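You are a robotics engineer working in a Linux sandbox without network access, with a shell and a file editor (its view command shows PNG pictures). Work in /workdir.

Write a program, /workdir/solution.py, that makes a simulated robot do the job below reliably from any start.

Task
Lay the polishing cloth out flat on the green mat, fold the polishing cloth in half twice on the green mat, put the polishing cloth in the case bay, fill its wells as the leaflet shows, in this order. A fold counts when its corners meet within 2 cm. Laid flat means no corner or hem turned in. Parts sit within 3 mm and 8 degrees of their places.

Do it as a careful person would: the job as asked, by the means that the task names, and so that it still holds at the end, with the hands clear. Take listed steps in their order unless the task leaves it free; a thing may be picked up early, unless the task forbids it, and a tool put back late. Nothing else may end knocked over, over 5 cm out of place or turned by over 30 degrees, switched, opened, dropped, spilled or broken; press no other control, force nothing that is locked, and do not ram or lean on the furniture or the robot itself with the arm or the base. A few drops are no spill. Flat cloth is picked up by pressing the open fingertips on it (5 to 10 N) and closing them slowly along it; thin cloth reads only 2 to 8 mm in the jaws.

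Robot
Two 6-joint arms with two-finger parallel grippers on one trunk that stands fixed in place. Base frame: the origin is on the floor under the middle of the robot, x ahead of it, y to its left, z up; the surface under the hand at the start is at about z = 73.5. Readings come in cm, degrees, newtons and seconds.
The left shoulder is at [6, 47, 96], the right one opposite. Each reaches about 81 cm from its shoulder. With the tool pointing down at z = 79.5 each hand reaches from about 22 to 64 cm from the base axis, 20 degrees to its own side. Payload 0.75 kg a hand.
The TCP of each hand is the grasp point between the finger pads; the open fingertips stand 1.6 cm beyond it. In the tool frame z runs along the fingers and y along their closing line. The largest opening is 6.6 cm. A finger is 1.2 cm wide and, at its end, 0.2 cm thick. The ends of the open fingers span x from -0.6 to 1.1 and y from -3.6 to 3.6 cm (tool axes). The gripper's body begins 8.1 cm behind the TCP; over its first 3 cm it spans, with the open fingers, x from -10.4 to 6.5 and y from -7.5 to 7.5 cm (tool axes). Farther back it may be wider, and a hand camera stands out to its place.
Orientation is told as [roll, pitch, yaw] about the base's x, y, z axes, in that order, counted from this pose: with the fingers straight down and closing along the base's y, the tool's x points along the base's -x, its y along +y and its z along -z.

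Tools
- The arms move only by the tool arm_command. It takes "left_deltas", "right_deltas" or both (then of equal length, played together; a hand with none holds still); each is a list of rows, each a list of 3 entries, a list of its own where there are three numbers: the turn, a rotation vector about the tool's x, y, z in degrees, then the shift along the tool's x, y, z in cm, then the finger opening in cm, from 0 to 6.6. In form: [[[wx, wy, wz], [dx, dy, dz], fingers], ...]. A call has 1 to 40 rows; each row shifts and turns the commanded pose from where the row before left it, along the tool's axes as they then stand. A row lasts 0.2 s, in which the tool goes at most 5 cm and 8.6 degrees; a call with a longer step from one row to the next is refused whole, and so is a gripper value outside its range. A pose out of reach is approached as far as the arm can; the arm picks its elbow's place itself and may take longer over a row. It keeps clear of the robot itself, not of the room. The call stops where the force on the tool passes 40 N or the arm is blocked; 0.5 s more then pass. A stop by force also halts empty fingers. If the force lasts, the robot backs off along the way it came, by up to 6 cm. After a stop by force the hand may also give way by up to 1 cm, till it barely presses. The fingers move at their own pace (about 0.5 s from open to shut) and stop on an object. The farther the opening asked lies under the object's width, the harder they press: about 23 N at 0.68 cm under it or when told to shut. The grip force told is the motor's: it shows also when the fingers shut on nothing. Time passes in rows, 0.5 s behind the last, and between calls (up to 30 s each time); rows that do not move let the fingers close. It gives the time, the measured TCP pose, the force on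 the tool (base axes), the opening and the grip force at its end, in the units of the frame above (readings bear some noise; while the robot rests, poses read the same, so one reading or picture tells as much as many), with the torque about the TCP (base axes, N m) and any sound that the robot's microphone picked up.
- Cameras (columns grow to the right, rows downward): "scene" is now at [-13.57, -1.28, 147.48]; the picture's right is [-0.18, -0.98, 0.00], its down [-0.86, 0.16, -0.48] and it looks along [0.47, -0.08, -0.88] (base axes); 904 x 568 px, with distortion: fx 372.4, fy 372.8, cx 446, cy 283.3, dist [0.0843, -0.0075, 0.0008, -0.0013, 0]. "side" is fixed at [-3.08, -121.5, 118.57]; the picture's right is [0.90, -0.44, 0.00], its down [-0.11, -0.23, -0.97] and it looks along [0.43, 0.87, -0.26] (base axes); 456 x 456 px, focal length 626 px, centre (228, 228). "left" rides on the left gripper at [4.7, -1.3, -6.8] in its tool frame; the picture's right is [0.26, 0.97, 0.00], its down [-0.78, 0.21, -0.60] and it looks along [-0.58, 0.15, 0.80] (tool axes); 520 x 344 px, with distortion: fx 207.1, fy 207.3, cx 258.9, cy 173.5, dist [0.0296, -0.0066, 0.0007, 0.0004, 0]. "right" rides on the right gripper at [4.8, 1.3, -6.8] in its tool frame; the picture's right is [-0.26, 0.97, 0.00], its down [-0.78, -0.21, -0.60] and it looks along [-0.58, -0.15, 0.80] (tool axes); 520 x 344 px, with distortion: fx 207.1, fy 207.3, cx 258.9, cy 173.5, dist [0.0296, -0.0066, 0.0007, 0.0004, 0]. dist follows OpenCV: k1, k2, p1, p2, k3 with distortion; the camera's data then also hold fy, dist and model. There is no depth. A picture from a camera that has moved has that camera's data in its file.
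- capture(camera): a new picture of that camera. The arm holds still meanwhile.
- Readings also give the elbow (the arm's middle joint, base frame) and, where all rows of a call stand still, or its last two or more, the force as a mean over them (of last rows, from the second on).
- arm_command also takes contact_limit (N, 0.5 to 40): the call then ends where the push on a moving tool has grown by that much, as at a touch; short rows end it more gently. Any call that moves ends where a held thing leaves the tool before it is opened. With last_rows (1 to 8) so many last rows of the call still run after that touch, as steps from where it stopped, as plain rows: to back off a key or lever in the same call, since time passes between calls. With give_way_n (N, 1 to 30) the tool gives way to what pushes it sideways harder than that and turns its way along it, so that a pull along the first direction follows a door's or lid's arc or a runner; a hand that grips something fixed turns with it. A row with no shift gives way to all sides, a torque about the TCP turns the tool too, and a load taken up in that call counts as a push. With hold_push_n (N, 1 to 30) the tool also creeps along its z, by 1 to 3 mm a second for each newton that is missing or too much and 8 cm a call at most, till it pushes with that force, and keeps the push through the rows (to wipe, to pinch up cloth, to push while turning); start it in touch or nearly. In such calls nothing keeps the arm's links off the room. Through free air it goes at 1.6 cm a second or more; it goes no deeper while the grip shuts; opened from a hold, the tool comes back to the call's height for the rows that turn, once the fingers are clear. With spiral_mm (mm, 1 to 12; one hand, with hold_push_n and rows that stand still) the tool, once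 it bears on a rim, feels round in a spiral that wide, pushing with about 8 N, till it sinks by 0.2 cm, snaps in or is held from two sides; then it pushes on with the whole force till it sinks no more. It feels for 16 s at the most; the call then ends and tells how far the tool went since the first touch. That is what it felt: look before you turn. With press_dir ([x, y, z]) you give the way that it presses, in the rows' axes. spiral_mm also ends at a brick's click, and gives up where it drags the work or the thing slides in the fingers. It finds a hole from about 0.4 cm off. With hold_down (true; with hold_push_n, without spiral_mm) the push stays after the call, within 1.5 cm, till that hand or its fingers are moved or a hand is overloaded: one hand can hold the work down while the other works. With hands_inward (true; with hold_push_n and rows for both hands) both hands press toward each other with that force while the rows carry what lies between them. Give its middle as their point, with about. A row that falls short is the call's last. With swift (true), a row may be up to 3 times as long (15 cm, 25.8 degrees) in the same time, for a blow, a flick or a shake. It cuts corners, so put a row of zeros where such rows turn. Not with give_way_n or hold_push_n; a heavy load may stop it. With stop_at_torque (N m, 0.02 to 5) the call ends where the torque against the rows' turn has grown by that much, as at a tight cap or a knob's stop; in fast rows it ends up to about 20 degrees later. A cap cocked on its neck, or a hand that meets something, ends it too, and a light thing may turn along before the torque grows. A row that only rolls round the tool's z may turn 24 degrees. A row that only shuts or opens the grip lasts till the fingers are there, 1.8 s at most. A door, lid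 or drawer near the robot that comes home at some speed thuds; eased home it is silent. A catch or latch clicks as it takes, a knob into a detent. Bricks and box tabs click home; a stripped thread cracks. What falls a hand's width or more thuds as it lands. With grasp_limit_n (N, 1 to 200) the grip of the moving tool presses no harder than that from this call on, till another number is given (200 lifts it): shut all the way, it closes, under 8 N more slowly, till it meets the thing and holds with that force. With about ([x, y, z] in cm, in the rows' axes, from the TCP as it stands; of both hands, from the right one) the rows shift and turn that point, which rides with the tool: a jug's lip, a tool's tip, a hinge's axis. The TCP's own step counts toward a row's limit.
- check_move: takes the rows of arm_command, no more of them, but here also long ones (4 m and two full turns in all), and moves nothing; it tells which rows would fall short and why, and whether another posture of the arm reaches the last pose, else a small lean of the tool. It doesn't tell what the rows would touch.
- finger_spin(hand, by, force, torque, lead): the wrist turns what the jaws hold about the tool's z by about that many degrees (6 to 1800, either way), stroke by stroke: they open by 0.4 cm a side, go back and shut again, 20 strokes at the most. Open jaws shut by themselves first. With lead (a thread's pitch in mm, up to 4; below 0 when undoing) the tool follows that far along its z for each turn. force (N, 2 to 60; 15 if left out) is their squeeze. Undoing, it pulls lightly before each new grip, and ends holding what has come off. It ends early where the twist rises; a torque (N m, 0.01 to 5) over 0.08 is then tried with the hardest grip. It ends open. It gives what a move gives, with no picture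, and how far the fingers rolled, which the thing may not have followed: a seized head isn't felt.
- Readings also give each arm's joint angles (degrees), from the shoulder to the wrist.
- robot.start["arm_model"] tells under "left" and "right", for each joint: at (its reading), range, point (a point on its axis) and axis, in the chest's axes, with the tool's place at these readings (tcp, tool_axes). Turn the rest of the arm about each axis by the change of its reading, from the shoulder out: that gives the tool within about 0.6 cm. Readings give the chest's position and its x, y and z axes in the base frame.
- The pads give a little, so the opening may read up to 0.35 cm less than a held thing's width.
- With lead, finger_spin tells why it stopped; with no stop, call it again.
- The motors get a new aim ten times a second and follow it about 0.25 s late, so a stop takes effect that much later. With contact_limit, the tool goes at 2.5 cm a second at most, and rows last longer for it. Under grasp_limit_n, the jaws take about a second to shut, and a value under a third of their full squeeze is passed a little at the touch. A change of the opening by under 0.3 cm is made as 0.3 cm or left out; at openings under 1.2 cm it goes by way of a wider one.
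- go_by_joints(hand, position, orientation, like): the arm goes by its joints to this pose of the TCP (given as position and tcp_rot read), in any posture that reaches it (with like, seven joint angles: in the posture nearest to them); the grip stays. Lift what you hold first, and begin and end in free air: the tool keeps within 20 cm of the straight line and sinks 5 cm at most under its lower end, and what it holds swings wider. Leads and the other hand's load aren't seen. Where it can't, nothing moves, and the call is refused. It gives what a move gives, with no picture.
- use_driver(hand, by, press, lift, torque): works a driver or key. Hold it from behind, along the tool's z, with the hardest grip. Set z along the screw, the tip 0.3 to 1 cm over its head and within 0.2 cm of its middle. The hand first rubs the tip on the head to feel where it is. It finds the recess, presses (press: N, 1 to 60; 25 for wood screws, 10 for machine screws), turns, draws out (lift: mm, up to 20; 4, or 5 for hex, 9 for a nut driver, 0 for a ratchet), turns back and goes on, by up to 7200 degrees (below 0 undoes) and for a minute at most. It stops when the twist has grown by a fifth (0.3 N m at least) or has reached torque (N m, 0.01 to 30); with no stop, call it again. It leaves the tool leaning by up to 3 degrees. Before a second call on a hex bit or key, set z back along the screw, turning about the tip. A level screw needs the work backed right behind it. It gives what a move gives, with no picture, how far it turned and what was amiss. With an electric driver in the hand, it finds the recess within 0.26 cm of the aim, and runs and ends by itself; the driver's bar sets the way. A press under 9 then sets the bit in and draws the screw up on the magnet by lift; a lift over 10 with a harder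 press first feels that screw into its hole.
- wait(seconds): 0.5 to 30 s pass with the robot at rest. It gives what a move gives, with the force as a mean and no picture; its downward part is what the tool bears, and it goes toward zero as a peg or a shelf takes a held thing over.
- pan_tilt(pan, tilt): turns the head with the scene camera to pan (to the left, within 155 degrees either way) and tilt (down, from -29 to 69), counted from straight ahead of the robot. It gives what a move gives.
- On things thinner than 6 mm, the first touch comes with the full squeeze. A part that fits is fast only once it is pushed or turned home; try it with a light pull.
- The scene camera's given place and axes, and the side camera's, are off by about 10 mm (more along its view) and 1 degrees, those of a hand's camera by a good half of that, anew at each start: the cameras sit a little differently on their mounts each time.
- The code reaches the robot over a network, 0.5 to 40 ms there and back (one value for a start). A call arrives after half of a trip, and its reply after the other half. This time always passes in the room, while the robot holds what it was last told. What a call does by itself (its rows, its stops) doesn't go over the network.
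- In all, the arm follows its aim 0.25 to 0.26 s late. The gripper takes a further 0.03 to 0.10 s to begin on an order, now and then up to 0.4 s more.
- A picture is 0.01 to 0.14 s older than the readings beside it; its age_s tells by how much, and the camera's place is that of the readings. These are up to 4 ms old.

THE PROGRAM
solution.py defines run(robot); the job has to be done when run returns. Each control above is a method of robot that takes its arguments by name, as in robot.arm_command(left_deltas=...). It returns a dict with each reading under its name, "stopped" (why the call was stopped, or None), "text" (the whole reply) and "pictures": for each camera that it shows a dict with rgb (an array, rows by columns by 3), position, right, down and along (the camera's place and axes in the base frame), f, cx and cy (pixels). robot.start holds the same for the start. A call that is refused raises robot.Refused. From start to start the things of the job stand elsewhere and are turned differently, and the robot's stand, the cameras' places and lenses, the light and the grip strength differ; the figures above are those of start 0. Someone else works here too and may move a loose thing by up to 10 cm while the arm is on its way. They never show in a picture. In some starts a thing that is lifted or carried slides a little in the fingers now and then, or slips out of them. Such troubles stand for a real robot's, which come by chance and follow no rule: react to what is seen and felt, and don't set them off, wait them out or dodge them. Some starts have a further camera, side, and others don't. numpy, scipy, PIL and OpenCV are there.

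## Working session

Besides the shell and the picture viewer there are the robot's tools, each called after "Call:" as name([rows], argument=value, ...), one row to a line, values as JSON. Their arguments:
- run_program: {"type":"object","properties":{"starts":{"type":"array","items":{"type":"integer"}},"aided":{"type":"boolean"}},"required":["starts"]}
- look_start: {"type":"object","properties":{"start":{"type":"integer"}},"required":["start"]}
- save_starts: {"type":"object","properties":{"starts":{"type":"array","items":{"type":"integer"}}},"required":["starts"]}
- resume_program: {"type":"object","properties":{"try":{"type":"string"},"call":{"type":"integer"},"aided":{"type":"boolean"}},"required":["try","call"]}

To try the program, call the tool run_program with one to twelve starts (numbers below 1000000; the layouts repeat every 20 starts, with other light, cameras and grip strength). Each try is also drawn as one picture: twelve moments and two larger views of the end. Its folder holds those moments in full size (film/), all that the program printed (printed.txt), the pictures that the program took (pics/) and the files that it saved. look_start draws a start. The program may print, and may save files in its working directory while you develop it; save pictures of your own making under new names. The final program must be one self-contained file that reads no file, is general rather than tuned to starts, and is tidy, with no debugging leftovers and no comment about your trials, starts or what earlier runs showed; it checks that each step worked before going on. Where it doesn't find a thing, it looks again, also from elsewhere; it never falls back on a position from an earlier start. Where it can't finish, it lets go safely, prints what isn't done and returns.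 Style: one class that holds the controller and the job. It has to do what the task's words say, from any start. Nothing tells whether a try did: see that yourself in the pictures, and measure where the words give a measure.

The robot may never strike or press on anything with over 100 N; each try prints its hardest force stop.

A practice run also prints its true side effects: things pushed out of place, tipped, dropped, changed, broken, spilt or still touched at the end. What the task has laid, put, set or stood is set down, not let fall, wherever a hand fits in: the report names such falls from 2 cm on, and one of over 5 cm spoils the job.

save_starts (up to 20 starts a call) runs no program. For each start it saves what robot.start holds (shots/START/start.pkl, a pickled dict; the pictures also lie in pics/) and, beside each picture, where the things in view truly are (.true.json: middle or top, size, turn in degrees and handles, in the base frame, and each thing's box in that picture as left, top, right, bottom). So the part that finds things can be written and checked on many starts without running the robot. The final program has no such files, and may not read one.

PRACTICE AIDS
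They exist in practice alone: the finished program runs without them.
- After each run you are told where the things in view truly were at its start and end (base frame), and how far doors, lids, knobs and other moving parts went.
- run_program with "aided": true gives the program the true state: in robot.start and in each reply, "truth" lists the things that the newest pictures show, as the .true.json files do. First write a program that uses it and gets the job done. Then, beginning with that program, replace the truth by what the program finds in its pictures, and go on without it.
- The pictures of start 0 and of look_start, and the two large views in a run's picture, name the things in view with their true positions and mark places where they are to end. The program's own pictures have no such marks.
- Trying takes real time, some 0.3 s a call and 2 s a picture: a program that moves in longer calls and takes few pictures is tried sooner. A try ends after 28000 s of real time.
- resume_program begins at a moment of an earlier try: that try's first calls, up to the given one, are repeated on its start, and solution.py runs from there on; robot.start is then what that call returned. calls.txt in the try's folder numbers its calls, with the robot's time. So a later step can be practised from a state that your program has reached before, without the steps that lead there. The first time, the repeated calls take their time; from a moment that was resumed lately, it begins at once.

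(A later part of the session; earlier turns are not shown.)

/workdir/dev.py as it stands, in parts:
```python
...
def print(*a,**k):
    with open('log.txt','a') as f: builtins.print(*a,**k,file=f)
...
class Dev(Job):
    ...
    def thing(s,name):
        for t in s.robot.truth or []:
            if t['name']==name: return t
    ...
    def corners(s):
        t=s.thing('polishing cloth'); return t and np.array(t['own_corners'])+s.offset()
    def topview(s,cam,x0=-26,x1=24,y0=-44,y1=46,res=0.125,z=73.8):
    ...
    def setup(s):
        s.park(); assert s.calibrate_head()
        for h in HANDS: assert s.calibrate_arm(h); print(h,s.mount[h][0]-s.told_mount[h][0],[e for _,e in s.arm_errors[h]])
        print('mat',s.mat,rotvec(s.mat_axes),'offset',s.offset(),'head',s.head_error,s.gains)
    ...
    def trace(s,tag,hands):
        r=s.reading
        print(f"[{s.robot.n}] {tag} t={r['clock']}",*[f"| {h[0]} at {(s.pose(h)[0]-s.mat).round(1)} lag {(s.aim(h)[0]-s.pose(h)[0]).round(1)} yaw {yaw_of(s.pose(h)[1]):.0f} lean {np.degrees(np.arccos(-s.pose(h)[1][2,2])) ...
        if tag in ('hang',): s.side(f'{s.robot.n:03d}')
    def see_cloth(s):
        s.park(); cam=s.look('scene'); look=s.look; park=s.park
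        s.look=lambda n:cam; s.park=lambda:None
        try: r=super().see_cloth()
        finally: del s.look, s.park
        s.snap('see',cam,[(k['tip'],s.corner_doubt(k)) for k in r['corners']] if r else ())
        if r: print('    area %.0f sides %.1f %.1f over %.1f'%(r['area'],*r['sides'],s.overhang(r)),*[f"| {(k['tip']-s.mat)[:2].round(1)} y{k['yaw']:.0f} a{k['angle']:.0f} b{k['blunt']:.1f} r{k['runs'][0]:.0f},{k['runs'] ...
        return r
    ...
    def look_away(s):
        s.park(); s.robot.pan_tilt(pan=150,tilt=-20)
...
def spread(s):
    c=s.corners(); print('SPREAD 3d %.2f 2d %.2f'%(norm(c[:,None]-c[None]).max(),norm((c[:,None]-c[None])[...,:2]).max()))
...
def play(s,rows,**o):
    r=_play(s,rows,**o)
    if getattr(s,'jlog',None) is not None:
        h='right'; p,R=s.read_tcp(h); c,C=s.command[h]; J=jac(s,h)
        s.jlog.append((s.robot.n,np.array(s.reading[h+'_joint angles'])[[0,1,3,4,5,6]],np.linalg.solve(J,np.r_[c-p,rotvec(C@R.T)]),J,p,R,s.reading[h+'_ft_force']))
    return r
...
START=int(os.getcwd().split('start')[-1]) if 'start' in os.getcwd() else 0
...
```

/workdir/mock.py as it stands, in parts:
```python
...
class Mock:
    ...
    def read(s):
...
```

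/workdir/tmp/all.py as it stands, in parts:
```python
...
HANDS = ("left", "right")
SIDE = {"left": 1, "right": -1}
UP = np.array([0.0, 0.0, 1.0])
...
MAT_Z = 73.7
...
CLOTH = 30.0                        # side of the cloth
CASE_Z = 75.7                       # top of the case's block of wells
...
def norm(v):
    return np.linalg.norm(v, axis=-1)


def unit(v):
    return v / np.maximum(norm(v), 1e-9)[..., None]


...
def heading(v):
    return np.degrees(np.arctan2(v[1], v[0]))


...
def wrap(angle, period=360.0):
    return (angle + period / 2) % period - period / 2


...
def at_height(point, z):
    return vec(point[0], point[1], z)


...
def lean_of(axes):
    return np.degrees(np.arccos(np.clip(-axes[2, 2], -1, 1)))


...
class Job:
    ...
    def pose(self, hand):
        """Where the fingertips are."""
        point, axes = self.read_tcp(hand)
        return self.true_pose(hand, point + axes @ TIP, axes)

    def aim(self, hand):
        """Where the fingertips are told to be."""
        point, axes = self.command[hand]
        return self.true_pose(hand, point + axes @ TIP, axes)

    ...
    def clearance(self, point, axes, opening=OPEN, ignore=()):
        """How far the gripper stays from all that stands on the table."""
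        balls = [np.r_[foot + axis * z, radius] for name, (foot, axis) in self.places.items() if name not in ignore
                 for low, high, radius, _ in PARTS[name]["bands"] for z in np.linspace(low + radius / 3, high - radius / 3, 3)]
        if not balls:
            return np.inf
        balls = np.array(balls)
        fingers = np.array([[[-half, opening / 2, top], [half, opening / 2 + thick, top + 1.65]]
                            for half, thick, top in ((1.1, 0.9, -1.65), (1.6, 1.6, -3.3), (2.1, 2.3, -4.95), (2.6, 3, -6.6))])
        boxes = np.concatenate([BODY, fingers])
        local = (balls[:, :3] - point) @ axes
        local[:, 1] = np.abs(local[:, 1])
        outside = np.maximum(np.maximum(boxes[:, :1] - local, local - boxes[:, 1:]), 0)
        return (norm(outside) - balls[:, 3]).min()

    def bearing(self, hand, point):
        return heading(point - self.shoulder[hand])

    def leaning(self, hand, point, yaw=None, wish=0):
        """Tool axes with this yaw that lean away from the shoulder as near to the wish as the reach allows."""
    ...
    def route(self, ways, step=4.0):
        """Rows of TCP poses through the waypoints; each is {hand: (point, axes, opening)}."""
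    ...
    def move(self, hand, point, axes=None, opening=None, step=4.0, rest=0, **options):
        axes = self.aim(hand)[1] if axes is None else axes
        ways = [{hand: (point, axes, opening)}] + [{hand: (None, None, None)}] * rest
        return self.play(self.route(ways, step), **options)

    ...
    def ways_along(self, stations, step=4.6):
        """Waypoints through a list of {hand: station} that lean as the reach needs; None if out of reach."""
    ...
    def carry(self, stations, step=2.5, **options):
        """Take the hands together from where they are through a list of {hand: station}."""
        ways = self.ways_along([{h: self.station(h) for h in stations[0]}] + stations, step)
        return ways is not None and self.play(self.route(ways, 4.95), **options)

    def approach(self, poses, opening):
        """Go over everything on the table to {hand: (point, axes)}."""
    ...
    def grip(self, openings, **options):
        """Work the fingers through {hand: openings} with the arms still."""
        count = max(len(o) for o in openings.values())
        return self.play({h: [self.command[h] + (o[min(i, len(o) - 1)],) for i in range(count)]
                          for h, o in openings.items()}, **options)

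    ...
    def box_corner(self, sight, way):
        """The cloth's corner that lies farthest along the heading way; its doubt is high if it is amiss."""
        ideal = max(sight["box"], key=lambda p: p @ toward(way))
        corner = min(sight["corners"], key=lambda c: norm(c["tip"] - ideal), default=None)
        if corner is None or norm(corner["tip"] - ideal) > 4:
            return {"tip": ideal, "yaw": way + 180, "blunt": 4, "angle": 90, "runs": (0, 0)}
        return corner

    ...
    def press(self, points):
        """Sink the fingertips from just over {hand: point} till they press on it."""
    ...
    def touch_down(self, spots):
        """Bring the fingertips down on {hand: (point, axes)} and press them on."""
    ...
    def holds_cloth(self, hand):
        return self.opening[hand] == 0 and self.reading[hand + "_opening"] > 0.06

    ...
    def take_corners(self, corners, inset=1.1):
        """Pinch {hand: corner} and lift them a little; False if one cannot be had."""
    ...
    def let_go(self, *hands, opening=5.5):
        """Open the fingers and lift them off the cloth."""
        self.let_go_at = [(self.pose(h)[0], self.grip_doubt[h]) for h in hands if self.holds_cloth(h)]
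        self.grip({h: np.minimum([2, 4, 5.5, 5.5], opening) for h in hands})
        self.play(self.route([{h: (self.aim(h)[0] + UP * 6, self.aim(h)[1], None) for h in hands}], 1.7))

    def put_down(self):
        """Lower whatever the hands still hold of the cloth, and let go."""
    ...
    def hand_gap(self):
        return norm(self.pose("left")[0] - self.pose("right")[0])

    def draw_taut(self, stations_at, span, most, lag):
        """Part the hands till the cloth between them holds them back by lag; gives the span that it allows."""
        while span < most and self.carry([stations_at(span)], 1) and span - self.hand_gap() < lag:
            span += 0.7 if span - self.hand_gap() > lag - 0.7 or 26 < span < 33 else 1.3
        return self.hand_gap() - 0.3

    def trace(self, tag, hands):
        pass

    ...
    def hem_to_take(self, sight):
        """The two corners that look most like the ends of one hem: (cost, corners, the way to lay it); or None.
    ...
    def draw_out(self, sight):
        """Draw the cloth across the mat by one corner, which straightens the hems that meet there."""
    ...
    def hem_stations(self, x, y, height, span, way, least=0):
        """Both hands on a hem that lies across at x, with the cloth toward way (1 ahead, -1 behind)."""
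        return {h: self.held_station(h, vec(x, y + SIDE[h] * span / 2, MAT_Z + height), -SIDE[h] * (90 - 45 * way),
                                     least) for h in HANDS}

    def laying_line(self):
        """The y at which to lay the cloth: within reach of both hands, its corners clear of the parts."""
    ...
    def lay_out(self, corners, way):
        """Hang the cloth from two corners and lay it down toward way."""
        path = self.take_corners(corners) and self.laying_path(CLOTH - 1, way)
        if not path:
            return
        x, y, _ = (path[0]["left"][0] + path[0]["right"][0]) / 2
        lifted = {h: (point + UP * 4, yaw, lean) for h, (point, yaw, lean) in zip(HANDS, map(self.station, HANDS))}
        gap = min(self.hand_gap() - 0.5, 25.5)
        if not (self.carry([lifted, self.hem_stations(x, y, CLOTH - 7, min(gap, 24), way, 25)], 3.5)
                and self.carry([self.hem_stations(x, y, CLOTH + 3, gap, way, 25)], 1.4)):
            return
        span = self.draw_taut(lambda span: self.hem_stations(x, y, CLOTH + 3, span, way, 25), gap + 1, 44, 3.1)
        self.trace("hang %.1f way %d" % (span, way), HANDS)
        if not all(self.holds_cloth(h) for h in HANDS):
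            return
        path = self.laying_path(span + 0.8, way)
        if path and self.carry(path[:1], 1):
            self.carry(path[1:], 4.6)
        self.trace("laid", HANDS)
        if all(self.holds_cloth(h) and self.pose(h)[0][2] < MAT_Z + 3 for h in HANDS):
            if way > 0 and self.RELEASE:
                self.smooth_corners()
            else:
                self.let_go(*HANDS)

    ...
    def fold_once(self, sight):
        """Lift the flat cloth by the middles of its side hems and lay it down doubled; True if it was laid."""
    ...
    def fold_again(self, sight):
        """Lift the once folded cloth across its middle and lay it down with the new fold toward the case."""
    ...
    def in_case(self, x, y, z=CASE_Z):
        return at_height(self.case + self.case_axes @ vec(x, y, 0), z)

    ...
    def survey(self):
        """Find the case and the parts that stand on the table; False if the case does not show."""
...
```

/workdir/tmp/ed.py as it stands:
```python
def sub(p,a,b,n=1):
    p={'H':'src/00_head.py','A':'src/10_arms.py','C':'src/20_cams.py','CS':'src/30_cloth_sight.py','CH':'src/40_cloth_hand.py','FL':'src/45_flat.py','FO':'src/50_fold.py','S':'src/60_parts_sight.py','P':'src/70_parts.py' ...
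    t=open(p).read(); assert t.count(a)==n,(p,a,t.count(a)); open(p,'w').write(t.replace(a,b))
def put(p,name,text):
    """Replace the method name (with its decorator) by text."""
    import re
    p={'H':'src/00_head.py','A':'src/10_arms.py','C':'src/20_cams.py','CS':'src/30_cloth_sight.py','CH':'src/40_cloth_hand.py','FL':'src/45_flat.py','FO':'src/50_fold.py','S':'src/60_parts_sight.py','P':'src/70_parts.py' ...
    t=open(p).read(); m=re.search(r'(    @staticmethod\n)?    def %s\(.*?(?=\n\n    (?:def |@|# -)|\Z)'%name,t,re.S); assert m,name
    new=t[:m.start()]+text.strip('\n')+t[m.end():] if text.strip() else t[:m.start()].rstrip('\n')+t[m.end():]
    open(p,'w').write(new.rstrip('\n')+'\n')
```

```bash
cd /workdir; cat src/60_parts_sight.py | sed -n 95,241p; cat src/70_parts.py
```

```text
        def near_side(inside, outside):
            return 1.0 * (grey(inside) & grey(outside) & (inside[..., 1] > 1.12 * outside[..., 1] + 4))

        def far_side(inside, outside):
            return 1.0 * (grey(inside) & (inside[..., 1] > 80) & ((inside[..., 1] > 1.2 * outside[..., 1])
                          | (self.chroma(inside)[1] - self.chroma(outside)[1] > 0.12)))

        def rim(inside, outside):
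            return 1.0 * ((outside[..., 1] > 1.5 * inside[..., 1]) & (self.chroma(outside)[1] < -0.1))

        edges = []
        for name in (name for name in PARTS if name not in self.seated):
            x, y, radius = PARTS[name]["well"]
            out = np.array([toward(angle) for angle in range(0, 360, 3 if name == focus else 12)])
            edges.append((self.in_case(x, y, FLOOR_Z + WELL_DEPTH) + out * radius, np.cross(UP, out), out, hole))
        for start, end, count in (((10, -15), (10, -4.6), 14), ((10, -4.6), (-10, -4.6), 22), ((-10, -4.6), (-10, -15), 14),
                                  ((-10, -15), (10, -15), 22), ((10, -4.6), (10, 15), 14)):
            strength, z = (rim, CASE_Z + 0.2) if end[1] > 0 else (far_side, CASE_Z)
            start, end = self.in_case(*start, z), self.in_case(*end, z)
            if (camera["at"] - start) @ unit(np.cross(end - start, UP)) > 1:
                strength = near_side
            along = np.tile(end - start, (count, 1))
            edges.append((start + along * np.linspace(0.04, 0.96, count)[:, None], along, np.cross(along, UP), strength))
        return edges

    def covered(self, camera, places):
        """The pixels that the fingers and the parts at {name: (foot, axis)} cover."""
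        covered = self.behind_fingers(camera) if camera["name"] in HANDS else np.zeros(camera["rgb"].shape[:2], np.uint8)
        for name, (foot, axis) in places.items():
            across = unit(np.cross(axis, vec(1, 0.1, 0.2)))
            ring = np.array([turn(axis * angle) @ across for angle in range(0, 360, 30)])
            for low, high, radius, _ in PARTS[name]["bands"]:
                points = np.concatenate([foot + axis * z + ring * (radius + 0.08) for z in (low, high)])
                if name in self.seated:
                    points[:, 2] = np.maximum(points[:, 2], CASE_Z)
                if ((points - camera["at"]) @ camera["axes"][:, 2]).min() > 1:
                    pixels = np.clip(self.project(camera, points), -999, 1999).astype(np.int32)
                    cv2.fillConvexPoly(covered, cv2.convexHull(pixels), 1)
        return covered

    def seat(self, name):
        """Where a part's foot stands in its well."""
        return self.in_case(*PARTS[name]["well"][:2], FLOOR_Z)

    def seats(self):
        return {name: (self.seat(name), UP) for name in self.seated}

    def fit_to_case(self, camera, widths, spread, held=None):
        """The change that puts the camera right by the case's edges, and how many points on them show."""
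        places = self.seats()
        if held:
            point, axes = self.pose_behind(camera)
            places[held] = (point + axes @ self.held[0], axes @ self.held[1])
        plain = 1 - self.covered(camera, places)
        change, seen = self.fit_camera(dict(camera, rgb=camera["rgb"] * plain[..., None]),
                                       self.case_edges(camera, held), widths, spread)
        return change, seen.sum()

    def find_case(self, camera, maps, centres, yaws):
        """Look for the case at these places; False if it does not show."""
        likeness, centre, yaw = self.search_case(camera, maps, centres, yaws)
        if likeness < 0.3:
            return False
        self.case, self.case_axes = centre, turn(UP * yaw)
        change, seen = self.fit_to_case(camera, (5, 3, 2), vec(3, 3, 0, 0, 0, 3))
        if seen >= 30:
            back = turn(-UP * change[5])
            self.case = at_height(camera["at"] + back @ (centre - camera["at"] - change[:3]), CASE_Z)
            self.case_axes = back @ self.case_axes
        self.trace("case %.2f seen %d %s yaw %.1f" % (likeness, seen, self.case - self.mat, rotvec(self.case_axes)[2]), [])
        return True

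    def survey(self):
        """Find the case and the parts that stand on the table; False if the case does not show."""
        self.park()
        camera = self.look("scene")
        maps = self.colour_maps(camera)
        if not self.find_case(camera, maps, self.on_mat(5, -38, CASE_Z) + grid(14, 16, 0.8), range(-40, 41, 5)):
            return False
        feet = self.on_mat(-2, -34, TABLE_Z) + grid(22, 32, 0.5)
        feet = feet[(np.abs((feet - self.case) @ self.case_axes)[:, :2] > vec(10.5, 15.5)).any(1)]
        self.places = self.seats()
        for name in (name for name in PARTS if name not in self.seated):
            plain = 1 - self.covered(camera, self.places)
            foot, likeness = self.search_part(camera, {colour: m * plain for colour, m in maps.items()}, name, feet)
            self.trace("%s %.2f %s" % (name, likeness, foot - self.mat), [])
            if likeness > 0.4:
                self.places[name] = (foot, UP)
        return True

    def fit_held(self, camera, name):
        """Find how the part sits between the fingers, from the edges of its rings; False if they do not show."""
        view = dict(camera, at=self.mount["right"][0], axes=self.mount["right"][1])
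        rgb = cv2.GaussianBlur(camera["rgb"], (0, 0), 1)
        level = cv2.GaussianBlur(rgb, (0, 0), 5).mean(-1, keepdims=True) + 12
        gx, gy = (cv2.Sobel(rgb, -1, *order, scale=1 / 8) / level for order in ((1, 0), (0, 1)))
        slopes = np.stack([(gy * gy).mean(-1), -2 * (gx * gy).mean(-1), (gx * gx).mean(-1)], -1)
        foot, axis = self.held
        near = unit(np.cross(axis, np.cross(view["at"] - foot, axis)))
        frame = np.stack([near, np.cross(axis, near), axis])
        arcs = [(z, radius, angle) for z, radius, half in PARTS[name]["rings"]
                for angle in np.linspace(-half, half, 20)]
        weights = np.array([2.0 if z == 0 or half == 180 else 1 for z, _, half in PARTS[name]["rings"]]).repeat(20)
        points = foot + np.array([toward(angle) * radius + UP * z for z, radius, angle in arcs]) @ frame
        along = np.array([toward(angle + 90) for _, _, angle in arcs]) @ frame
        u, v = unit(self.project(view, points + along * 1e-2) - self.project(view, points)).T
        change = np.zeros(4)
        for halves, counts in (((1.2, 0, 1.6, 24), (25, 1, 17, 17)), ((0.15, 0.1, 0.3, 3), (7, 5, 7, 7)),
                               ((0.05, 0.04, 0.1, 1), (5, 5, 5, 5))):
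            steps = np.meshgrid(*(np.linspace(-half, half, count) for half, count in zip(halves, counts)))
            changes = change + np.stack(steps, -1).reshape(-1, 4)
            moved = points @ turn(changes[:, 3:] * vec(0, -1, 0)) + changes[:, None, :3]
            pixels = self.project(view, moved)
            slope = np.sqrt(np.abs((self.sample(slopes, pixels) * np.stack([u * u, u * v, v * v], -1)).sum(-1)))
            slope[:, :20] *= above(pixels[:, 30, 1] - pixels[:, 10, 1], 4, 2)[:, None]  # the ring over it may hide the foot
            scores = slope / (slope + 0.05) @ weights / weights.sum()
            best = (scores - 0.02 * np.minimum(norm(changes / vec(0.5, 0.2, 0.5, 2.5)), 8)).argmax()
            change = changes[best]
        self.trace("held %.2f change %s" % (scores[best], change), [])
        if scores[best] > 0.42:
            tilt = turn(vec(0, change[3], 0))
            self.held = (tilt @ foot + change[:3], tilt @ axis)
        return scores[best] > 0.42

    def place_by_case(self):
        """Look at the case with the right hand to learn that arm's error there; False if it does not show."""
        for x, y, z in ((-13, -8, 90), (-15, -3, 93), (-11, -13, 88)):
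            point = self.in_case(x, y, z)
            axes = self.leaning("right", point, 0)
            if axes is not None:
                self.approach({"right": (point, axes)}, None)
                if self.look_at_case((18, 9, 4, 2), (1, 1, 0.6, 1.5, 1.5, 2)):
                    return True
        return False

    def look_at_case(self, widths, spread, held=None):
        """Learn the right arm's error anew from the case in its hand's picture; False if too little of it shows."""
        camera = self.look("right")
        if held:
            self.fit_held(camera, held)
        change, seen = self.fit_to_case(camera, widths, vec(*spread), held)
        self.trace("case seen %d change %s" % (seen, change), [])
        self.last_camera = self.moved(camera, change)
        if seen >= 25:
            self.note_arm_error("right", camera["read"], self.pose_behind(self.moved(camera, change)))
        return seen >= 25

    # ------------------------------------------------------ filling the wells

    @staticmethod
    def tips_on(name, foot, axes):
        """Where the fingertips are when a tool with these axes holds a part that stands at foot."""
        return foot + UP * (PARTS[name]["grip"] + 0.8 * -axes[2, 2]) + axes[:, 2] * 0.8

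    @staticmethod
    def width_of(name):
        return 2 * max(radius for _, _, radius, _ in PARTS[name]["bands"])

    def grasp_axes(self, name, foot, lean, spare):
        """The tool's axes, with this lean, that hold the part at foot best clear of the others; or None."""
        options = []
        for change in range(-100, 101, 10):
            axes = tool_axes(self.bearing("right", foot) + change, lean)
            tips = self.tips_on(name, foot, axes)
            if all(self.reaches("right", tips + UP * z, axes) for z in (-1, 4)):
                room = self.clearance(tips, axes, self.width_of(name) + spare, [name])
                options.append((min(room, spare / 2) - abs(change) / 100, axes))
        return max(options, key=lambda option: option[0])[1] if options else None

    def part_from_hand(self, name, reach):
        """Place a part anew by the right hand's picture; False if it is not within reach of where it was."""
        camera = self.look("right")
        foot, likeness = self.search_part(camera, self.colour_maps(camera), name,
                                          self.places[name][0] + grid(reach, reach, 0.3))
        self.trace("%s seen %.2f moved %s" % (name, likeness, foot - self.places[name][0]), [])
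        if likeness > 0.4:
            self.places[name] = (foot, UP)
        return likeness > 0.4

    def take_part(self, name):
        """Grip a standing part with the lean that its well needs, and lift it; False if it is not held."""
        hand, part = "right", PARTS[name]
        lean = next((lean for lean in range(0, 46, 3) if self.grasp_axes(name, self.seat(name) + UP, lean, 1) is not None), None)
        axes = None if lean is None else self.grasp_axes(name, self.places[name][0], lean, 2)
        if axes is None:
            return False
        over = part["bands"][-1][1] - part["grip"] + 1.6
        opening = self.width_of(name) + 2

        def tips(height):
            return self.tips_on(name, self.places[name][0], axes) + UP * height

        self.approach({hand: (at_height(tips(0), TRAVEL_Z - 2), axes)}, OPEN)
        if not self.part_from_hand(name, 4):
            return False
        self.move(hand, tips(over + 0.8), axes, opening)
        self.steer({hand: (tips(over), axes)})
        if not self.part_from_hand(name, 1.5):
            return False
        for height in np.r_[np.arange(over - 0.5, 0.3, -1.1), 0.2, 0]:
            self.steer({hand: (tips(height), axes)})
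        self.trace("at part, off %s" % (self.pose(hand)[0] - tips(0)), [hand])
        self.grip({hand: [0, 0, 0]})
        point, turned = self.pose(hand)
        foot, upright = turned.T @ (self.places[name][0] - point), turned.T @ UP
        upright = unit(upright * vec(1, 0, 1))
        self.held = (foot * vec(1, 0, 1), upright)
        self.move(hand, at_height(self.aim(hand)[0], TRAVEL_Z - 3 + part["grip"]), step=2.5)
        self.trace("lifted", [hand])
        del self.places[name]
        self.lean = lean
        return self.holds_part(name)

    def holds_part(self, name):
        if self.reading["right_opening"] < self.width_of(name) * 0.6:
            self.held = None
        return self.held is not None

    def held_place(self):
        point, axes = self.pose("right")
        return point + axes @ self.held[0], axes @ self.held[1]

    def holding_pose(self, foot, axes):
        """The hand's pose, near these axes, that holds the part upright with its foot there."""
        axis = axes @ self.held[1]
        axes = turn(unit(np.cross(axis, UP)) * np.degrees(np.arccos(np.clip(axis[2], -1, 1)))) @ axes
        return foot - axes @ self.held[0], axes

    def hold_over(self, seat, heights, axes):
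        for height in heights:
            self.steer({"right": self.holding_pose(seat + UP * (WELL_DEPTH + height), axes)})

    def lower_into(self, seat):
        """Lower the held part into its well till it meets something; gives how high over its seat it then is.

        The joints stick and slip under small corrections but repeat a whole stroke well, so the stroke
        is rehearsed over the well till it ends at its middle, and only then carried through.
        """
        hand, mark = "right", seat + UP * (WELL_DEPTH + 0.55)
        end, axes = self.aim(hand)
        end = end + mark - self.held_place()[0]
        out = self.bearing(hand, seat)
        aside = UP * 2.4 - toward(out) * 0.9 + toward(out + 90) * 1.1

        def stroke(depth):
            self.play(self.route([{hand: (point, axes, None)} for point in
                                  (end + UP * 2, end + aside, end + aside, end + UP * 1.6, end - UP * depth)], 0.55))

        log = []
        for count in range(6):
            stroke(0)
            miss = self.held_place()[0] - mark
            log.append("%s F%.0f" % (miss.round(2), self.reading["right_ft_force"][2]))
            end = end - miss * (1 if count < 2 else 0.6)
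            if norm(miss[:2]) < 0.08 and count:
                break
        free, end = self.reading[hand + "_ft_force"][2], end - toward(out) * 0.14  # the wrist trails outward
        stroke(1.1)
        for count in range(11):
            miss, push = self.held_place()[0] - seat, self.reading[hand + "_ft_force"][2] - free
            log.append("%s F%.0f" % (miss.round(2), self.reading["right_ft_force"][2]))
            on_rim = miss[2] > WELL_DEPTH - 0.45
            if count > 4 if on_rim else push > 7:
                break
            shift = UP * np.clip((push - 4) / 12, -0.3, 0.3) - unit(at_height(miss, 0)) * 0.25 if on_rim else -UP * 0.4
            self.move(hand, self.aim(hand)[0] + shift)
        self.trace("lowered " + " ".join(log), [])
        return self.held_place()[0][2] - seat[2]

    def insert_part(self, name):
        """Stand the held part in its well and let go; False if it is lost or does not go in."""
        hand = "right"
        for attempt in range(6):
            seat = self.seat(name)
            axes = self.grasp_axes(name, seat + UP, self.lean, 1.2)
            if attempt % 3 == 0:
                point = at_height(self.holding_pose(seat, axes)[0], TRAVEL_Z - 3 + PARTS[name]["grip"]) - toward(yaw_of(axes)) * 2
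                self.approach({hand: (point, self.leaning(hand, point, yaw_of(axes), self.lean))}, 0)
                if not self.holds_part(name):
                    return False
                self.look_at_case((16, 8, 3, 2), (1, 1, 0.5, 1.2, 1.2, 1.5), name)
                self.debug(name, "high")
            self.move(hand, *self.holding_pose(seat + UP * (WELL_DEPTH + 6), axes), step=2)
            self.hold_over(seat, (5, 4.5), axes)
            self.look_at_case((7, 3, 2), (0.5, 0.5, 0.15, 0.3, 0.3, 0.7), name)
            self.hold_over(seat, (3.3, 2.4), axes)
            self.look_at_case((3, 2), (0.2, 0.2, 0, 0, 0, 0.3), name)
            self.debug(name, "low")
            if not self.holds_part(name):
                return False
            if self.lower_into(seat) < 0.8:
                break
        else:
            return False
        self.release_part()
        return True

    def release_part(self):
        hand = "right"
        self.grip({hand: [self.reading[hand + "_opening"] + 1.3] * 2})
        self.held = None
        start, turned = self.pose(hand)
        for height in (0.5, 1.5, 3, 5):
            self.steer({hand: (start + UP * height, turned)})
        self.move(hand, self.aim(hand)[0] + UP * 4)
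```

```bash
cd /workdir; cat > tmp/e1.py <<'EOF'
exec(open('tmp/ed.py').read())
sub('A','''        if not balls:
            return np.inf
''','''        if self.case is not None and not ignore:
            balls += [np.r_[self.in_case(x, 14, CASE_Z - 0.8), 1] for x in np.arange(-9, 9.1, 1.2)]
        if not balls:
            return np.inf
''')
sub('A','"""How far the gripper stays from all that stands on the table."""','"""How far the gripper stays from the parts and, unless it works on one of them (ignore), the case."""')
put('CH','draw_taut','''
    def draw_taut(self, stations_at, span, most, lag):
        """Part the hands till the cloth between them holds them back by lag; gives the span that it allows."""
        while (span < most and self.carry([stations_at(span)], 1) and span - self.hand_gap() < lag
               and all(self.holds_cloth(h) for h in HANDS)):
            span += 0.7 if span - self.hand_gap() > lag - 0.7 or 26 < span < 33 else 1.3
        return self.hand_gap() - 0.3
''')
EOF
python3 - < tmp/e1.py
cat > solution.py <<'EOF'
import sys; sys.path.insert(0,'/workdir')
from dev import *
from dev import print
import traceback
class X(Dev):
    def laying_path(self, span, way=-1):
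        y, height = self.laying_line() + max(0, span - CLOTH) / 2, CLOTH + 2.5
        brink = self.mat[0] - 28
        for end in self.mat[0] + 11.5 - np.arange(0, 15, 0.5):
            path = [self.hem_stations(x, y, z, span, -1, lean) for x, z, lean in (
                (self.mat[0] - 14, height, 25), (brink, height, 10), (brink, 20, 0), (brink + 12, 10, 0), (end - 9, 3, 0), (end - 2, 1, 0), (end, 0.4, 0))]
            if self.ways_along(path[-1:] * 2):
                return path if self.ways_along(path, 1) else None
    def lay_out(self, corners, way):
        way=-1
        path = self.take_corners(corners) and self.laying_path(CLOTH - 1, way)
        if not path:
            print('NOTE nopath'); return
        x, y, _ = (path[0]["left"][0] + path[0]["right"][0]) / 2
        lifted = {h: (point + UP * 4, yaw, lean) for h, (point, yaw, lean) in zip(HANDS, map(self.station, HANDS))}
        gap = min(self.hand_gap() - 0.5, 25.5)
        if not (self.carry([lifted, self.hem_stations(x, y, CLOTH - 7, min(gap, 24), way, 25)], 3.5)
                and self.carry([self.hem_stations(x, y, CLOTH + 3, gap, way, 25)], 1.4)):
            return
        span = self.draw_taut(lambda span: self.hem_stations(x, y, CLOTH + 3, span, way, 25), gap + 1, 44, 3.1)
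        self.trace("hang %.1f way %d" % (span, way), HANDS)
        if not all(self.holds_cloth(h) for h in HANDS):
            return
        path = self.laying_path(span + 0.8, way)
        if path and self.carry(path[:3], 2.5):
            self.trace("brink", HANDS)
            self.carry(path[3:], 2)
        self.trace("laid", HANDS)
        if all(self.holds_cloth(h) and self.pose(h)[0][2] < MAT_Z + 3 for h in HANDS):
            if self.RELEASE:
                self.press({h: at_height(self.pose(h)[0], MAT_Z+0.49*np.sin(np.radians(lean_of(self.pose(h)[1])))) for h in HANDS})
                self.trace("pressed", HANDS)
                self.let_go_at = [(self.pose(h)[0], self.grip_doubt[h]) for h in HANDS]
                self.grip({h: [1, 1.6, 2.2, 3, 3.6] for h in HANDS})
                self.play(self.route([{h: (self.pose(h)[0] + UP * 6, self.aim(h)[1], None) for h in HANDS}], 1.7))
            else: self.let_go(*HANDS,opening=3.6)
    def stroke_axes(self, hand, start, end):
        far = max(start, end, key=lambda p: norm(p - self.shoulder[hand]))
        options = []
        for change in range(-90, 91, 15):
            axes = self.leaning(hand, far - UP * 1.2, self.bearing(hand, far) + change)
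            if axes is not None and lean_of(axes) <= 47 - abs(change) / 3 and min(self.clearance(p, axes, 0) for p in (start, end)) > 0.8:
                options.append((abs(change), axes))
        return min(options, key=lambda o: o[0])[1] if options else None
    def stroke_of(self, hand, tip, out):
        for beyond in np.arange(1.5, -7, -0.5):
            start, end = tip + out * min(-6.5, beyond - 4), tip + out * beyond
            axes = self.stroke_axes(hand, start, end)
            if axes is not None:
                lift = UP * (0.1 + 0.49 * np.sin(np.radians(lean_of(axes))))
                return start + lift, end + lift, axes
    def stroke(self, hand, end):
        start, push = self.pose(hand)[0], self.reading[hand + "_ft_force"][2]
        way = unit(at_height(end - start, 0)); log=[]
        for _ in range(9):
            off = self.pose(hand)[0] - end
            rest = -off @ way
            log.append('%.1f/%.1f/%.2f/F%.0f'%(rest,off@np.cross(UP,way),off[2],self.reading[hand + "_ft_force"][2]))
            if rest < 0.3: break
            drift = at_height(off + way * rest, 0)
            sink = np.clip((push - self.reading[hand + "_ft_force"][2]) / 30, -0.3, 0.3)
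            if not self.move(hand, self.aim(hand)[0] + way * np.clip(rest, 0.6, 2) - drift * 0.7 - UP * sink, step=0.7): break
        self.trace('stroke '+' '.join(log),[hand])
        end = self.pose(hand)[0]
        self.play(self.route([{hand: (end + UP * 4, self.aim(hand)[1], None)}], 1.2))
    def smooth(self, sight, way):
        tips = {"left": self.box_corner(sight, way)["tip"], "right": self.box_corner(sight, way + 180)["tip"]}
        out = unit(at_height(tips["left"] - tips["right"],0))
        strokes = {h: self.stroke_of(h, at_height(tips[h],MAT_Z), out * SIDE[h]) for h in HANDS}
        if None in strokes.values(): print('NOTE nostroke'); return
        print('strokes',{h:((v[0]-self.mat).round(1),(v[1]-self.mat).round(1),round(lean_of(v[2]))) for h,v in strokes.items()})
        spots = {h: (strokes[h][0], strokes[h][2]) for h in HANDS}
        self.approach({h: (p + UP * 5, a) for h, (p, a) in spots.items()}, self.TIPS)
        self.touch_down(spots)
        self.trace('down',HANDS)
        first, second = HANDS if way < 90 else HANDS[::-1]
        self.stroke(first, strokes[first][1])
        self.move(first, spots[first][0] + UP * 4)
        self.touch_down({first: spots[first]})
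        self.stroke(second, strokes[second][1])
        self.move(first, self.aim(first)[0] + UP * 5, step=1.5)
def report(s,tag,sight):
    c=s.corners(); c=c[np.argsort([wrap(heading(p-c.mean(0))+45) for p in c])]
    print('R',tag,'a%.0f'%sight['area'],'nrfl',norm(np.roll(c,-1,0)-c).round(1),'diag',norm(c[:2]-c[2:]).round(1),'z',(c[:,2]-MAT_Z).round(1),'top %.1f'%(s.thing('polishing cloth')['top_z']-MAT_Z),'#%d'%(s.k-1))
def run(robot):
    s=Dev(robot); s.__class__=X
    try:
        s.setup(); s.survey(); s.RELEASE=START%2; s.TIPS=(0,2.5)[START//2%2]; smoothed=0
        sight=s.see_cloth(); s.draw_out(sight); s.put_down(); sight=s.see_cloth()
        while s.robot.clock<330:
            cs=[s.box_corner(sight,w) for w in (45,135,225,315)]
            if sight['area']>760 and max(map(s.own_doubt,cs))<3:
                for w in (135,45,135,45):
                    s.smooth(sight,w); sight=s.see_cloth(); report(s,'smooth%d'%w,sight)
                if s.fold_once(sight):
                    sight=s.see_cloth(); c=s.corners(); d=np.sort(norm(c[:,None]-c[None]),1)[:,1]; print('R fold1',d,'w %.1f'%sight['sides'][0],'#%d'%(s.k-1))
                    if s.fold_again(sight): s.see_cloth(); spread(s)
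                break
            hem=s.hem_to_take(sight)
            if hem is None or hem[0]>9: s.draw_out(sight)
            else: s.lay_out(*hem[1:])
            s.put_down(); sight=s.see_cloth(); report(s,'lay',sight)
    except Exception: print(traceback.format_exc())
    finally: s.held=None; s.look_away()
EOF
python3 mock.py 077_start102 0,1,2,3; grep -v "^\[.*\(case\|filter\|blower\|spray\|brush\|swab\|pot\)" tmp/mock/log.txt | cut -c1-250 | head -40
```

```text
290 calls; 67 lines
no traceback
[4] SNAP 0 see t=2 [[-6.4, 40.6, -9.0], [-4.0, 34.5, -0.1], [-3.7, 20.7, -0.1], [7.0, 35.0, 0.1]] top 78.7 open 0.24
    area 203 sides 13.1 21.8 over 23.9 | [-3.8 20.9] y39 a91 b0.1 r6,11 d0.2 | [-0.1 42.9] y-88 a104 b0.5 r8,6 d1.4 | [ 7.9 35.3] y-150 a134 b0.2 r4,6 d2.5 | [-4.7 39. ] y-25 a121 b0.0 r1,8 d2.8
[4] draw out [-3.81 20.88  0.1 ] t=2
[19] pinch t=16 | l at [-3.2 20.9  2.3] lag [0.2 0.6 0.1] yaw 39 lean 1 F [0, 0, 0] op 0.2 gf 0
[20] dragged t=17 | l at [-12.2 -12.6   0.8] lag [ 0.4  0.6 -0.5] yaw 75 lean 1 F [0, 0, 0] op 0.2 gf 0
[24] SNAP 1 see t=20 [[-12.8, 28.0, 0.6], [-10.1, 17.9, 0.1], [-13.5, -10.9, 0.6], [8.4, 8.7, 0.6]] top 77.0 open 0.53
    area 430 sides 21.7 38.5 over 9.5 | [8.9 8.9] y177 a90 b0.4 r24,32 d0.2 | [-12.7 -11.1] y58 a41 b0.6 r21,10 d2.6 | [-12.4  27.9] y-70 a53 b1.3 r4,6 d4.6
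[39] pinch t=33 | l at [7.6 8.3 2.6] lag [ 0.3  0.7 -0. ] yaw -4 lean 1 F [0, 0, 0] op 0.2 gf 0 | r at [-12.3  -9.8   3.5] lag [-0.1 -0.6 -0.9] yaw 58 lean 1 F [0, 0, 0] op 0.2 gf 0
[48] hang 27.0 way -1 t=42 | l at [-14.1  11.7  33.1] lag [ 0.1  1.7 -0.1] yaw 45 lean 25 F [0, 0, 0] op 0.2 gf 0 | r at [-14.2 -15.6  33.7] lag [ 0.2 -1.8 -0.7] yaw 135 lean 26 F [0, 0, 0] op 0.2 gf 0
[49] brink t=43 | l at [-28.2  11.7  20.2] lag [ 0.2  0.2 -0.2] yaw 45 lean 1 F [0, 0, 0] op 0.2 gf 0 | r at [-28.1 -15.6  20.6] lag [ 0.1 -0.3 -0.6] yaw 135 lean 1 F [0, 0, 0] op 0.2 gf 0
[50] laid t=44 | l at [11.2 11.1  0.4] lag [0.3 0.7 0. ] yaw 45 lean 1 F [0, 0, 0] op 0.2 gf 0 | r at [ 11.6 -15.1   1.4] lag [-0.1 -0.7 -1. ] yaw 135 lean 25 F [0, 0, 0] op 0.2 gf 0
[54] SNAP 2 see t=47 [[-18.5, 12.4, 0.1], [-17.3, -17.1, 0.2], [10.8, -17.1, 0.8], [11.0, 11.6, 0.7]] top 76.3 open 0.95
    area 828 sides 29.6 30.1 over 0.0 | [-18.4  12.2] y-46 a87 b0.4 r31,32 d0.2 | [-17.  -17.4] y49 a94 b0.3 r32,30 d0.3 | [11.7 11.9] y-140 a79 b0.4 r32,11 d0.6 | [ 11.2 -16.2] y126 a53 b0.2 r8,1 d2.9
R lay a828 nrfl [29.5 28.1 28.7 29.5] diag [41.6 40.3] z [0.1 0.2 0.8 0.7] top 2.6 #2
strokes {'left': (array([-13.7,   7.7,   0.1]), array([-19.5,  13.3,   0.1]), 0), 'right': (array([  6.5, -11.7,   0.3]), array([ 12.3, -17.3,   0.3]), 24)}
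[66] down t=59 | l at [-13.7   7.7   0.1] lag [ 0.3  0.6 -0.9] yaw -47 lean 0 F [0, 0, np.float64(8.1)] op 0.2 gf 0 | r at [  6.6 -11.7   0.1] lag [-0.1 -0.7 -1.6] yaw 68 lean 24 F [0, 0, np.float64(6.8)] op 0.2 gf 0
[75] stroke 8.0/-0.0/-0.20/F7 6.8/-0.0/-0.20/F7 5.8/-0.0/-0.20/F7 4.8/-0.0/-0.20/F7 3.8/-0.0/-0.19/F7 2.8/-0.0/-0.19/F7 1.8/-0.0/-0.19/F7 0.9/0.0/-0.19/F7 0.5/0.0/-0.19/F7 t=68 | r at [ 12.2 -17.2   0.1] lag [ 5.2 -5.9 -1.5] yaw 68 lean 24 F [0, 0, n
[94] stroke 8.0/-0.0/0.00/F8 6.8/-0.0/-0.00/F8 5.8/-0.0/-0.00/F8 4.8/-0.0/-0.00/F8 3.8/-0.0/-0.00/F8 2.8/-0.0/-0.00/F8 1.8/-0.0/-0.00/F8 0.9/-0.0/-0.00/F8 0.4/-0.0/-0.01/F8 t=87 | l at [-19.4  13.2   0.1] lag [-5.1  5.7 -0.8] yaw -47 lean 0 F [0, 0, 
[98] SNAP 3 see t=90 [[-16.2, 11.9, 0.3], [-16.3, -16.3, 0.8], [13.3, -17.2, 0.3], [13.1, 12.7, 0.7]] top 74.9 open 0.97
    area 848 sides 29.6 30.0 over -1.3 | [ 13.8 -17.1] y135 a89 b0.3 r32,32 d0.0 | [-15.7 -16.5] y45 a90 b0.3 r32,30 d0.1 | [-15.1  11.7] y-45 a93 b0.1 r30,32 d0.2 | [13.7 13. ] y-135 a83 b0.4 r32,32 d0.4
R smooth135 a848 nrfl [28.2 29.6 29.9 29.3] diag [41.4 41.3] z [0.3 0.8 0.3 0.7] top 1.2 #3
strokes {'left': (array([9.1, 8.4, 0.1]), array([14.8, 14. ,  0.1]), 2), 'right': (array([-11.1, -11.9,   0.1]), array([-16.8, -17.6,   0.1]), 0)}
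[107] down t=99 | l at [9.1 8.3 0.1] lag [ 0.6  1.1 -0.8] yaw -21 lean 2 F [0, 0, np.float64(9.0)] op 0.2 gf 0 | r at [-11.1 -11.8   0.1] lag [-0.5 -1.  -1.6] yaw 58 lean 0 F [0, 0, np.float64(9.3)] op 0.2 gf 0
[116] stroke 8.1/-0.0/-0.02/F9 7.1/-0.0/-0.02/F9 6.1/-0.0/-0.03/F10 5.1/-0.0/-0.03/F10 4.1/-0.0/-0.03/F10 3.1/0.0/-0.03/F10 2.1/-0.0/-0.03/F10 1.1/-0.0/-0.04/F10 0.6/-0.0/-0.04/F10 t=108 | l at [14.6 13.8  0.1] lag [ 6.2  6.6 -0.6] yaw -21 lean 2 F [
[135] stroke 8.3/0.0/0.01/F9 7.3/0.0/0.02/F10 6.3/0.0/0.03/F10 5.3/0.0/0.04/F10 4.3/0.0/0.04/F10 3.3/0.0/0.05/F10 2.3/0.0/0.05/F10 1.3/0.0/0.06/F10 0.6/0.0/0.06/F10 t=127 | r at [-16.6 -17.4   0.2] lag [-6.3 -6.7 -1.5] yaw 58 lean 0 F [0, 0, np.float
[139] SNAP 4 see t=130 [[-16.2, 11.9, 0.3], [-16.3, -16.3, 0.8], [13.3, -17.2, 0.3], [13.1, 12.7, 0.7]] top 74.9 open 0.97
    area 848 sides 29.6 30.0 over -1.3 | [ 13.8 -17.1] y135 a89 b0.3 r32,32 d0.0 | [-15.7 -16.5] y45 a90 b0.3 r32,30 d0.1 | [-15.1  11.7] y-45 a93 b0.1 r30,32 d0.2 | [13.7 13. ] y-135 a83 b0.4 r32,32 d0.4
R smooth45 a848 nrfl [28.2 29.6 29.9 29.3] diag [41.4 41.3] z [0.3 0.8 0.3 0.7] top 1.2 #4
strokes {'left': (array([-10.5,   7.1,   0.1]), array([-16.1,  12.7,   0.1]), 0), 'right': (array([  9.2, -12.5,   0.3]), array([ 14.1, -17.4,   0.3]), 28)}
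[150] down t=141 | l at [-10.5   7.1   0.1] lag [ 0.3  0.6 -0.8] yaw -44 lean 0 F [0, 0, np.float64(8.1)] op 0.2 gf 0 | r at [  9.2 -12.4   0.1] lag [-0.1 -0.8 -1.6] yaw 82 lean 28 F [0, 0, np.float64(6.5)] op 0.2 gf 0
[158] stroke 7.0/0.0/-0.23/F6 5.5/0.0/-0.23/F7 4.5/-0.0/-0.22/F7 3.5/-0.0/-0.22/F7 2.5/0.0/-0.22/F7 1.5/0.0/-0.22/F7 0.8/0.0/-0.21/F7 0.4/0.0/-0.21/F7 0.1/0.0/-0.21/F7 t=149 | r at [ 14.1 -17.4   0.1] lag [ 4.  -5.  -1.5] yaw 82 lean 28 F [0, 0, np.f
[177] stroke 8.0/-0.0/0.00/F8 6.5/-0.0/-0.00/F8 5.5/-0.0/-0.00/F8 4.5/-0.0/-0.01/F8 3.5/-0.0/-0.01/F8 2.5/-0.0/-0.01/F8 1.5/-0.0/-0.01/F8 0.7/-0.0/-0.01/F8 0.4/-0.0/-0.01/F8 t=168 | l at [-16.1  12.7   0.1] lag [-4.6  5.5 -0.7] yaw -44 lean 0 F [0, 0
[181] SNAP 5 see t=171 [[-16.2, 11.9, 0.3], [-16.3, -16.3, 0.8], [13.3, -17.2, 0.3], [13.1, 12.7, 0.7]] top 74.9 open 0.97
    area 848 sides 29.6 30.0 over -1.3 | [ 13.8 -17.1] y135 a89 b0.3 r32,32 d0.0 | [-15.7 -16.5] y45 a90 b0.3 r32,30 d0.1 | [-15.1  11.7] y-45 a93 b0.1 r30,32 d0.2 | [13.7 13. ] y-135 a83 b0.4 r32,32 d0.4
R smooth135 a848 nrfl [28.2 29.6 29.9 29.3] diag [41.4 41.3] z [0.3 0.8 0.3 0.7] top 1.2 #5
strokes {'left': (array([9.1, 8.4, 0.1]), array([14.8, 14. ,  0.1]), 2), 'right': (array([-11.1, -11.9,   0.1]), array([-16.8, -17.6,   0.1]), 0)}
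[190] down t=180 | l at [9.1 8.3 0.1] lag [ 0.6  1.1 -0.8] yaw -21 lean 2 F [0, 0, np.float64(9.0)] op 0.2 gf 0 | r at [-11.1 -11.8   0.1] lag [-0.5 -1.  -1.6] yaw 58 lean 0 F [0, 0, np.float64(9.3)] op 0.2 gf 0
[199] stroke 8.1/-0.0/-0.02/F9 7.1/-0.0/-0.02/F9 6.1/-0.0/-0.03/F10 5.1/-0.0/-0.03/F10 4.1/-0.0/-0.03/F10 3.1/0.0/-0.03/F10 2.1/-0.0/-0.03/F10 1.1/-0.0/-0.04/F10 0.6/-0.0/-0.04/F10 t=189 | l at [14.6 13.8  0.1] lag [ 6.2  6.6 -0.6] yaw -21 lean 2 F [
[218] stroke 8.3/-0.0/0.01/F9 7.3/0.0/0.02/F10 6.3/0.0/0.03/F10 5.3/0.0/0.04/F10 4.3/0.0/0.04/F10 3.3/0.0/0.05/F10 2.3/0.0/0.05/F10 1.3/0.0/0.06/F10 0.6/0.0/0.06/F10 t=208 | r at [-16.6 -17.4   0.2] lag [-6.3 -6.7 -1.5] yaw 58 lean 0 F [0, 0, np.floa
[222] SNAP 6 see t=211 [[-16.2, 11.9, 0.3], [-16.3, -16.3, 0.8], [13.3, -17.2, 0.3], [13.1, 12.7, 0.7]] top 74.9 open 0.97
```

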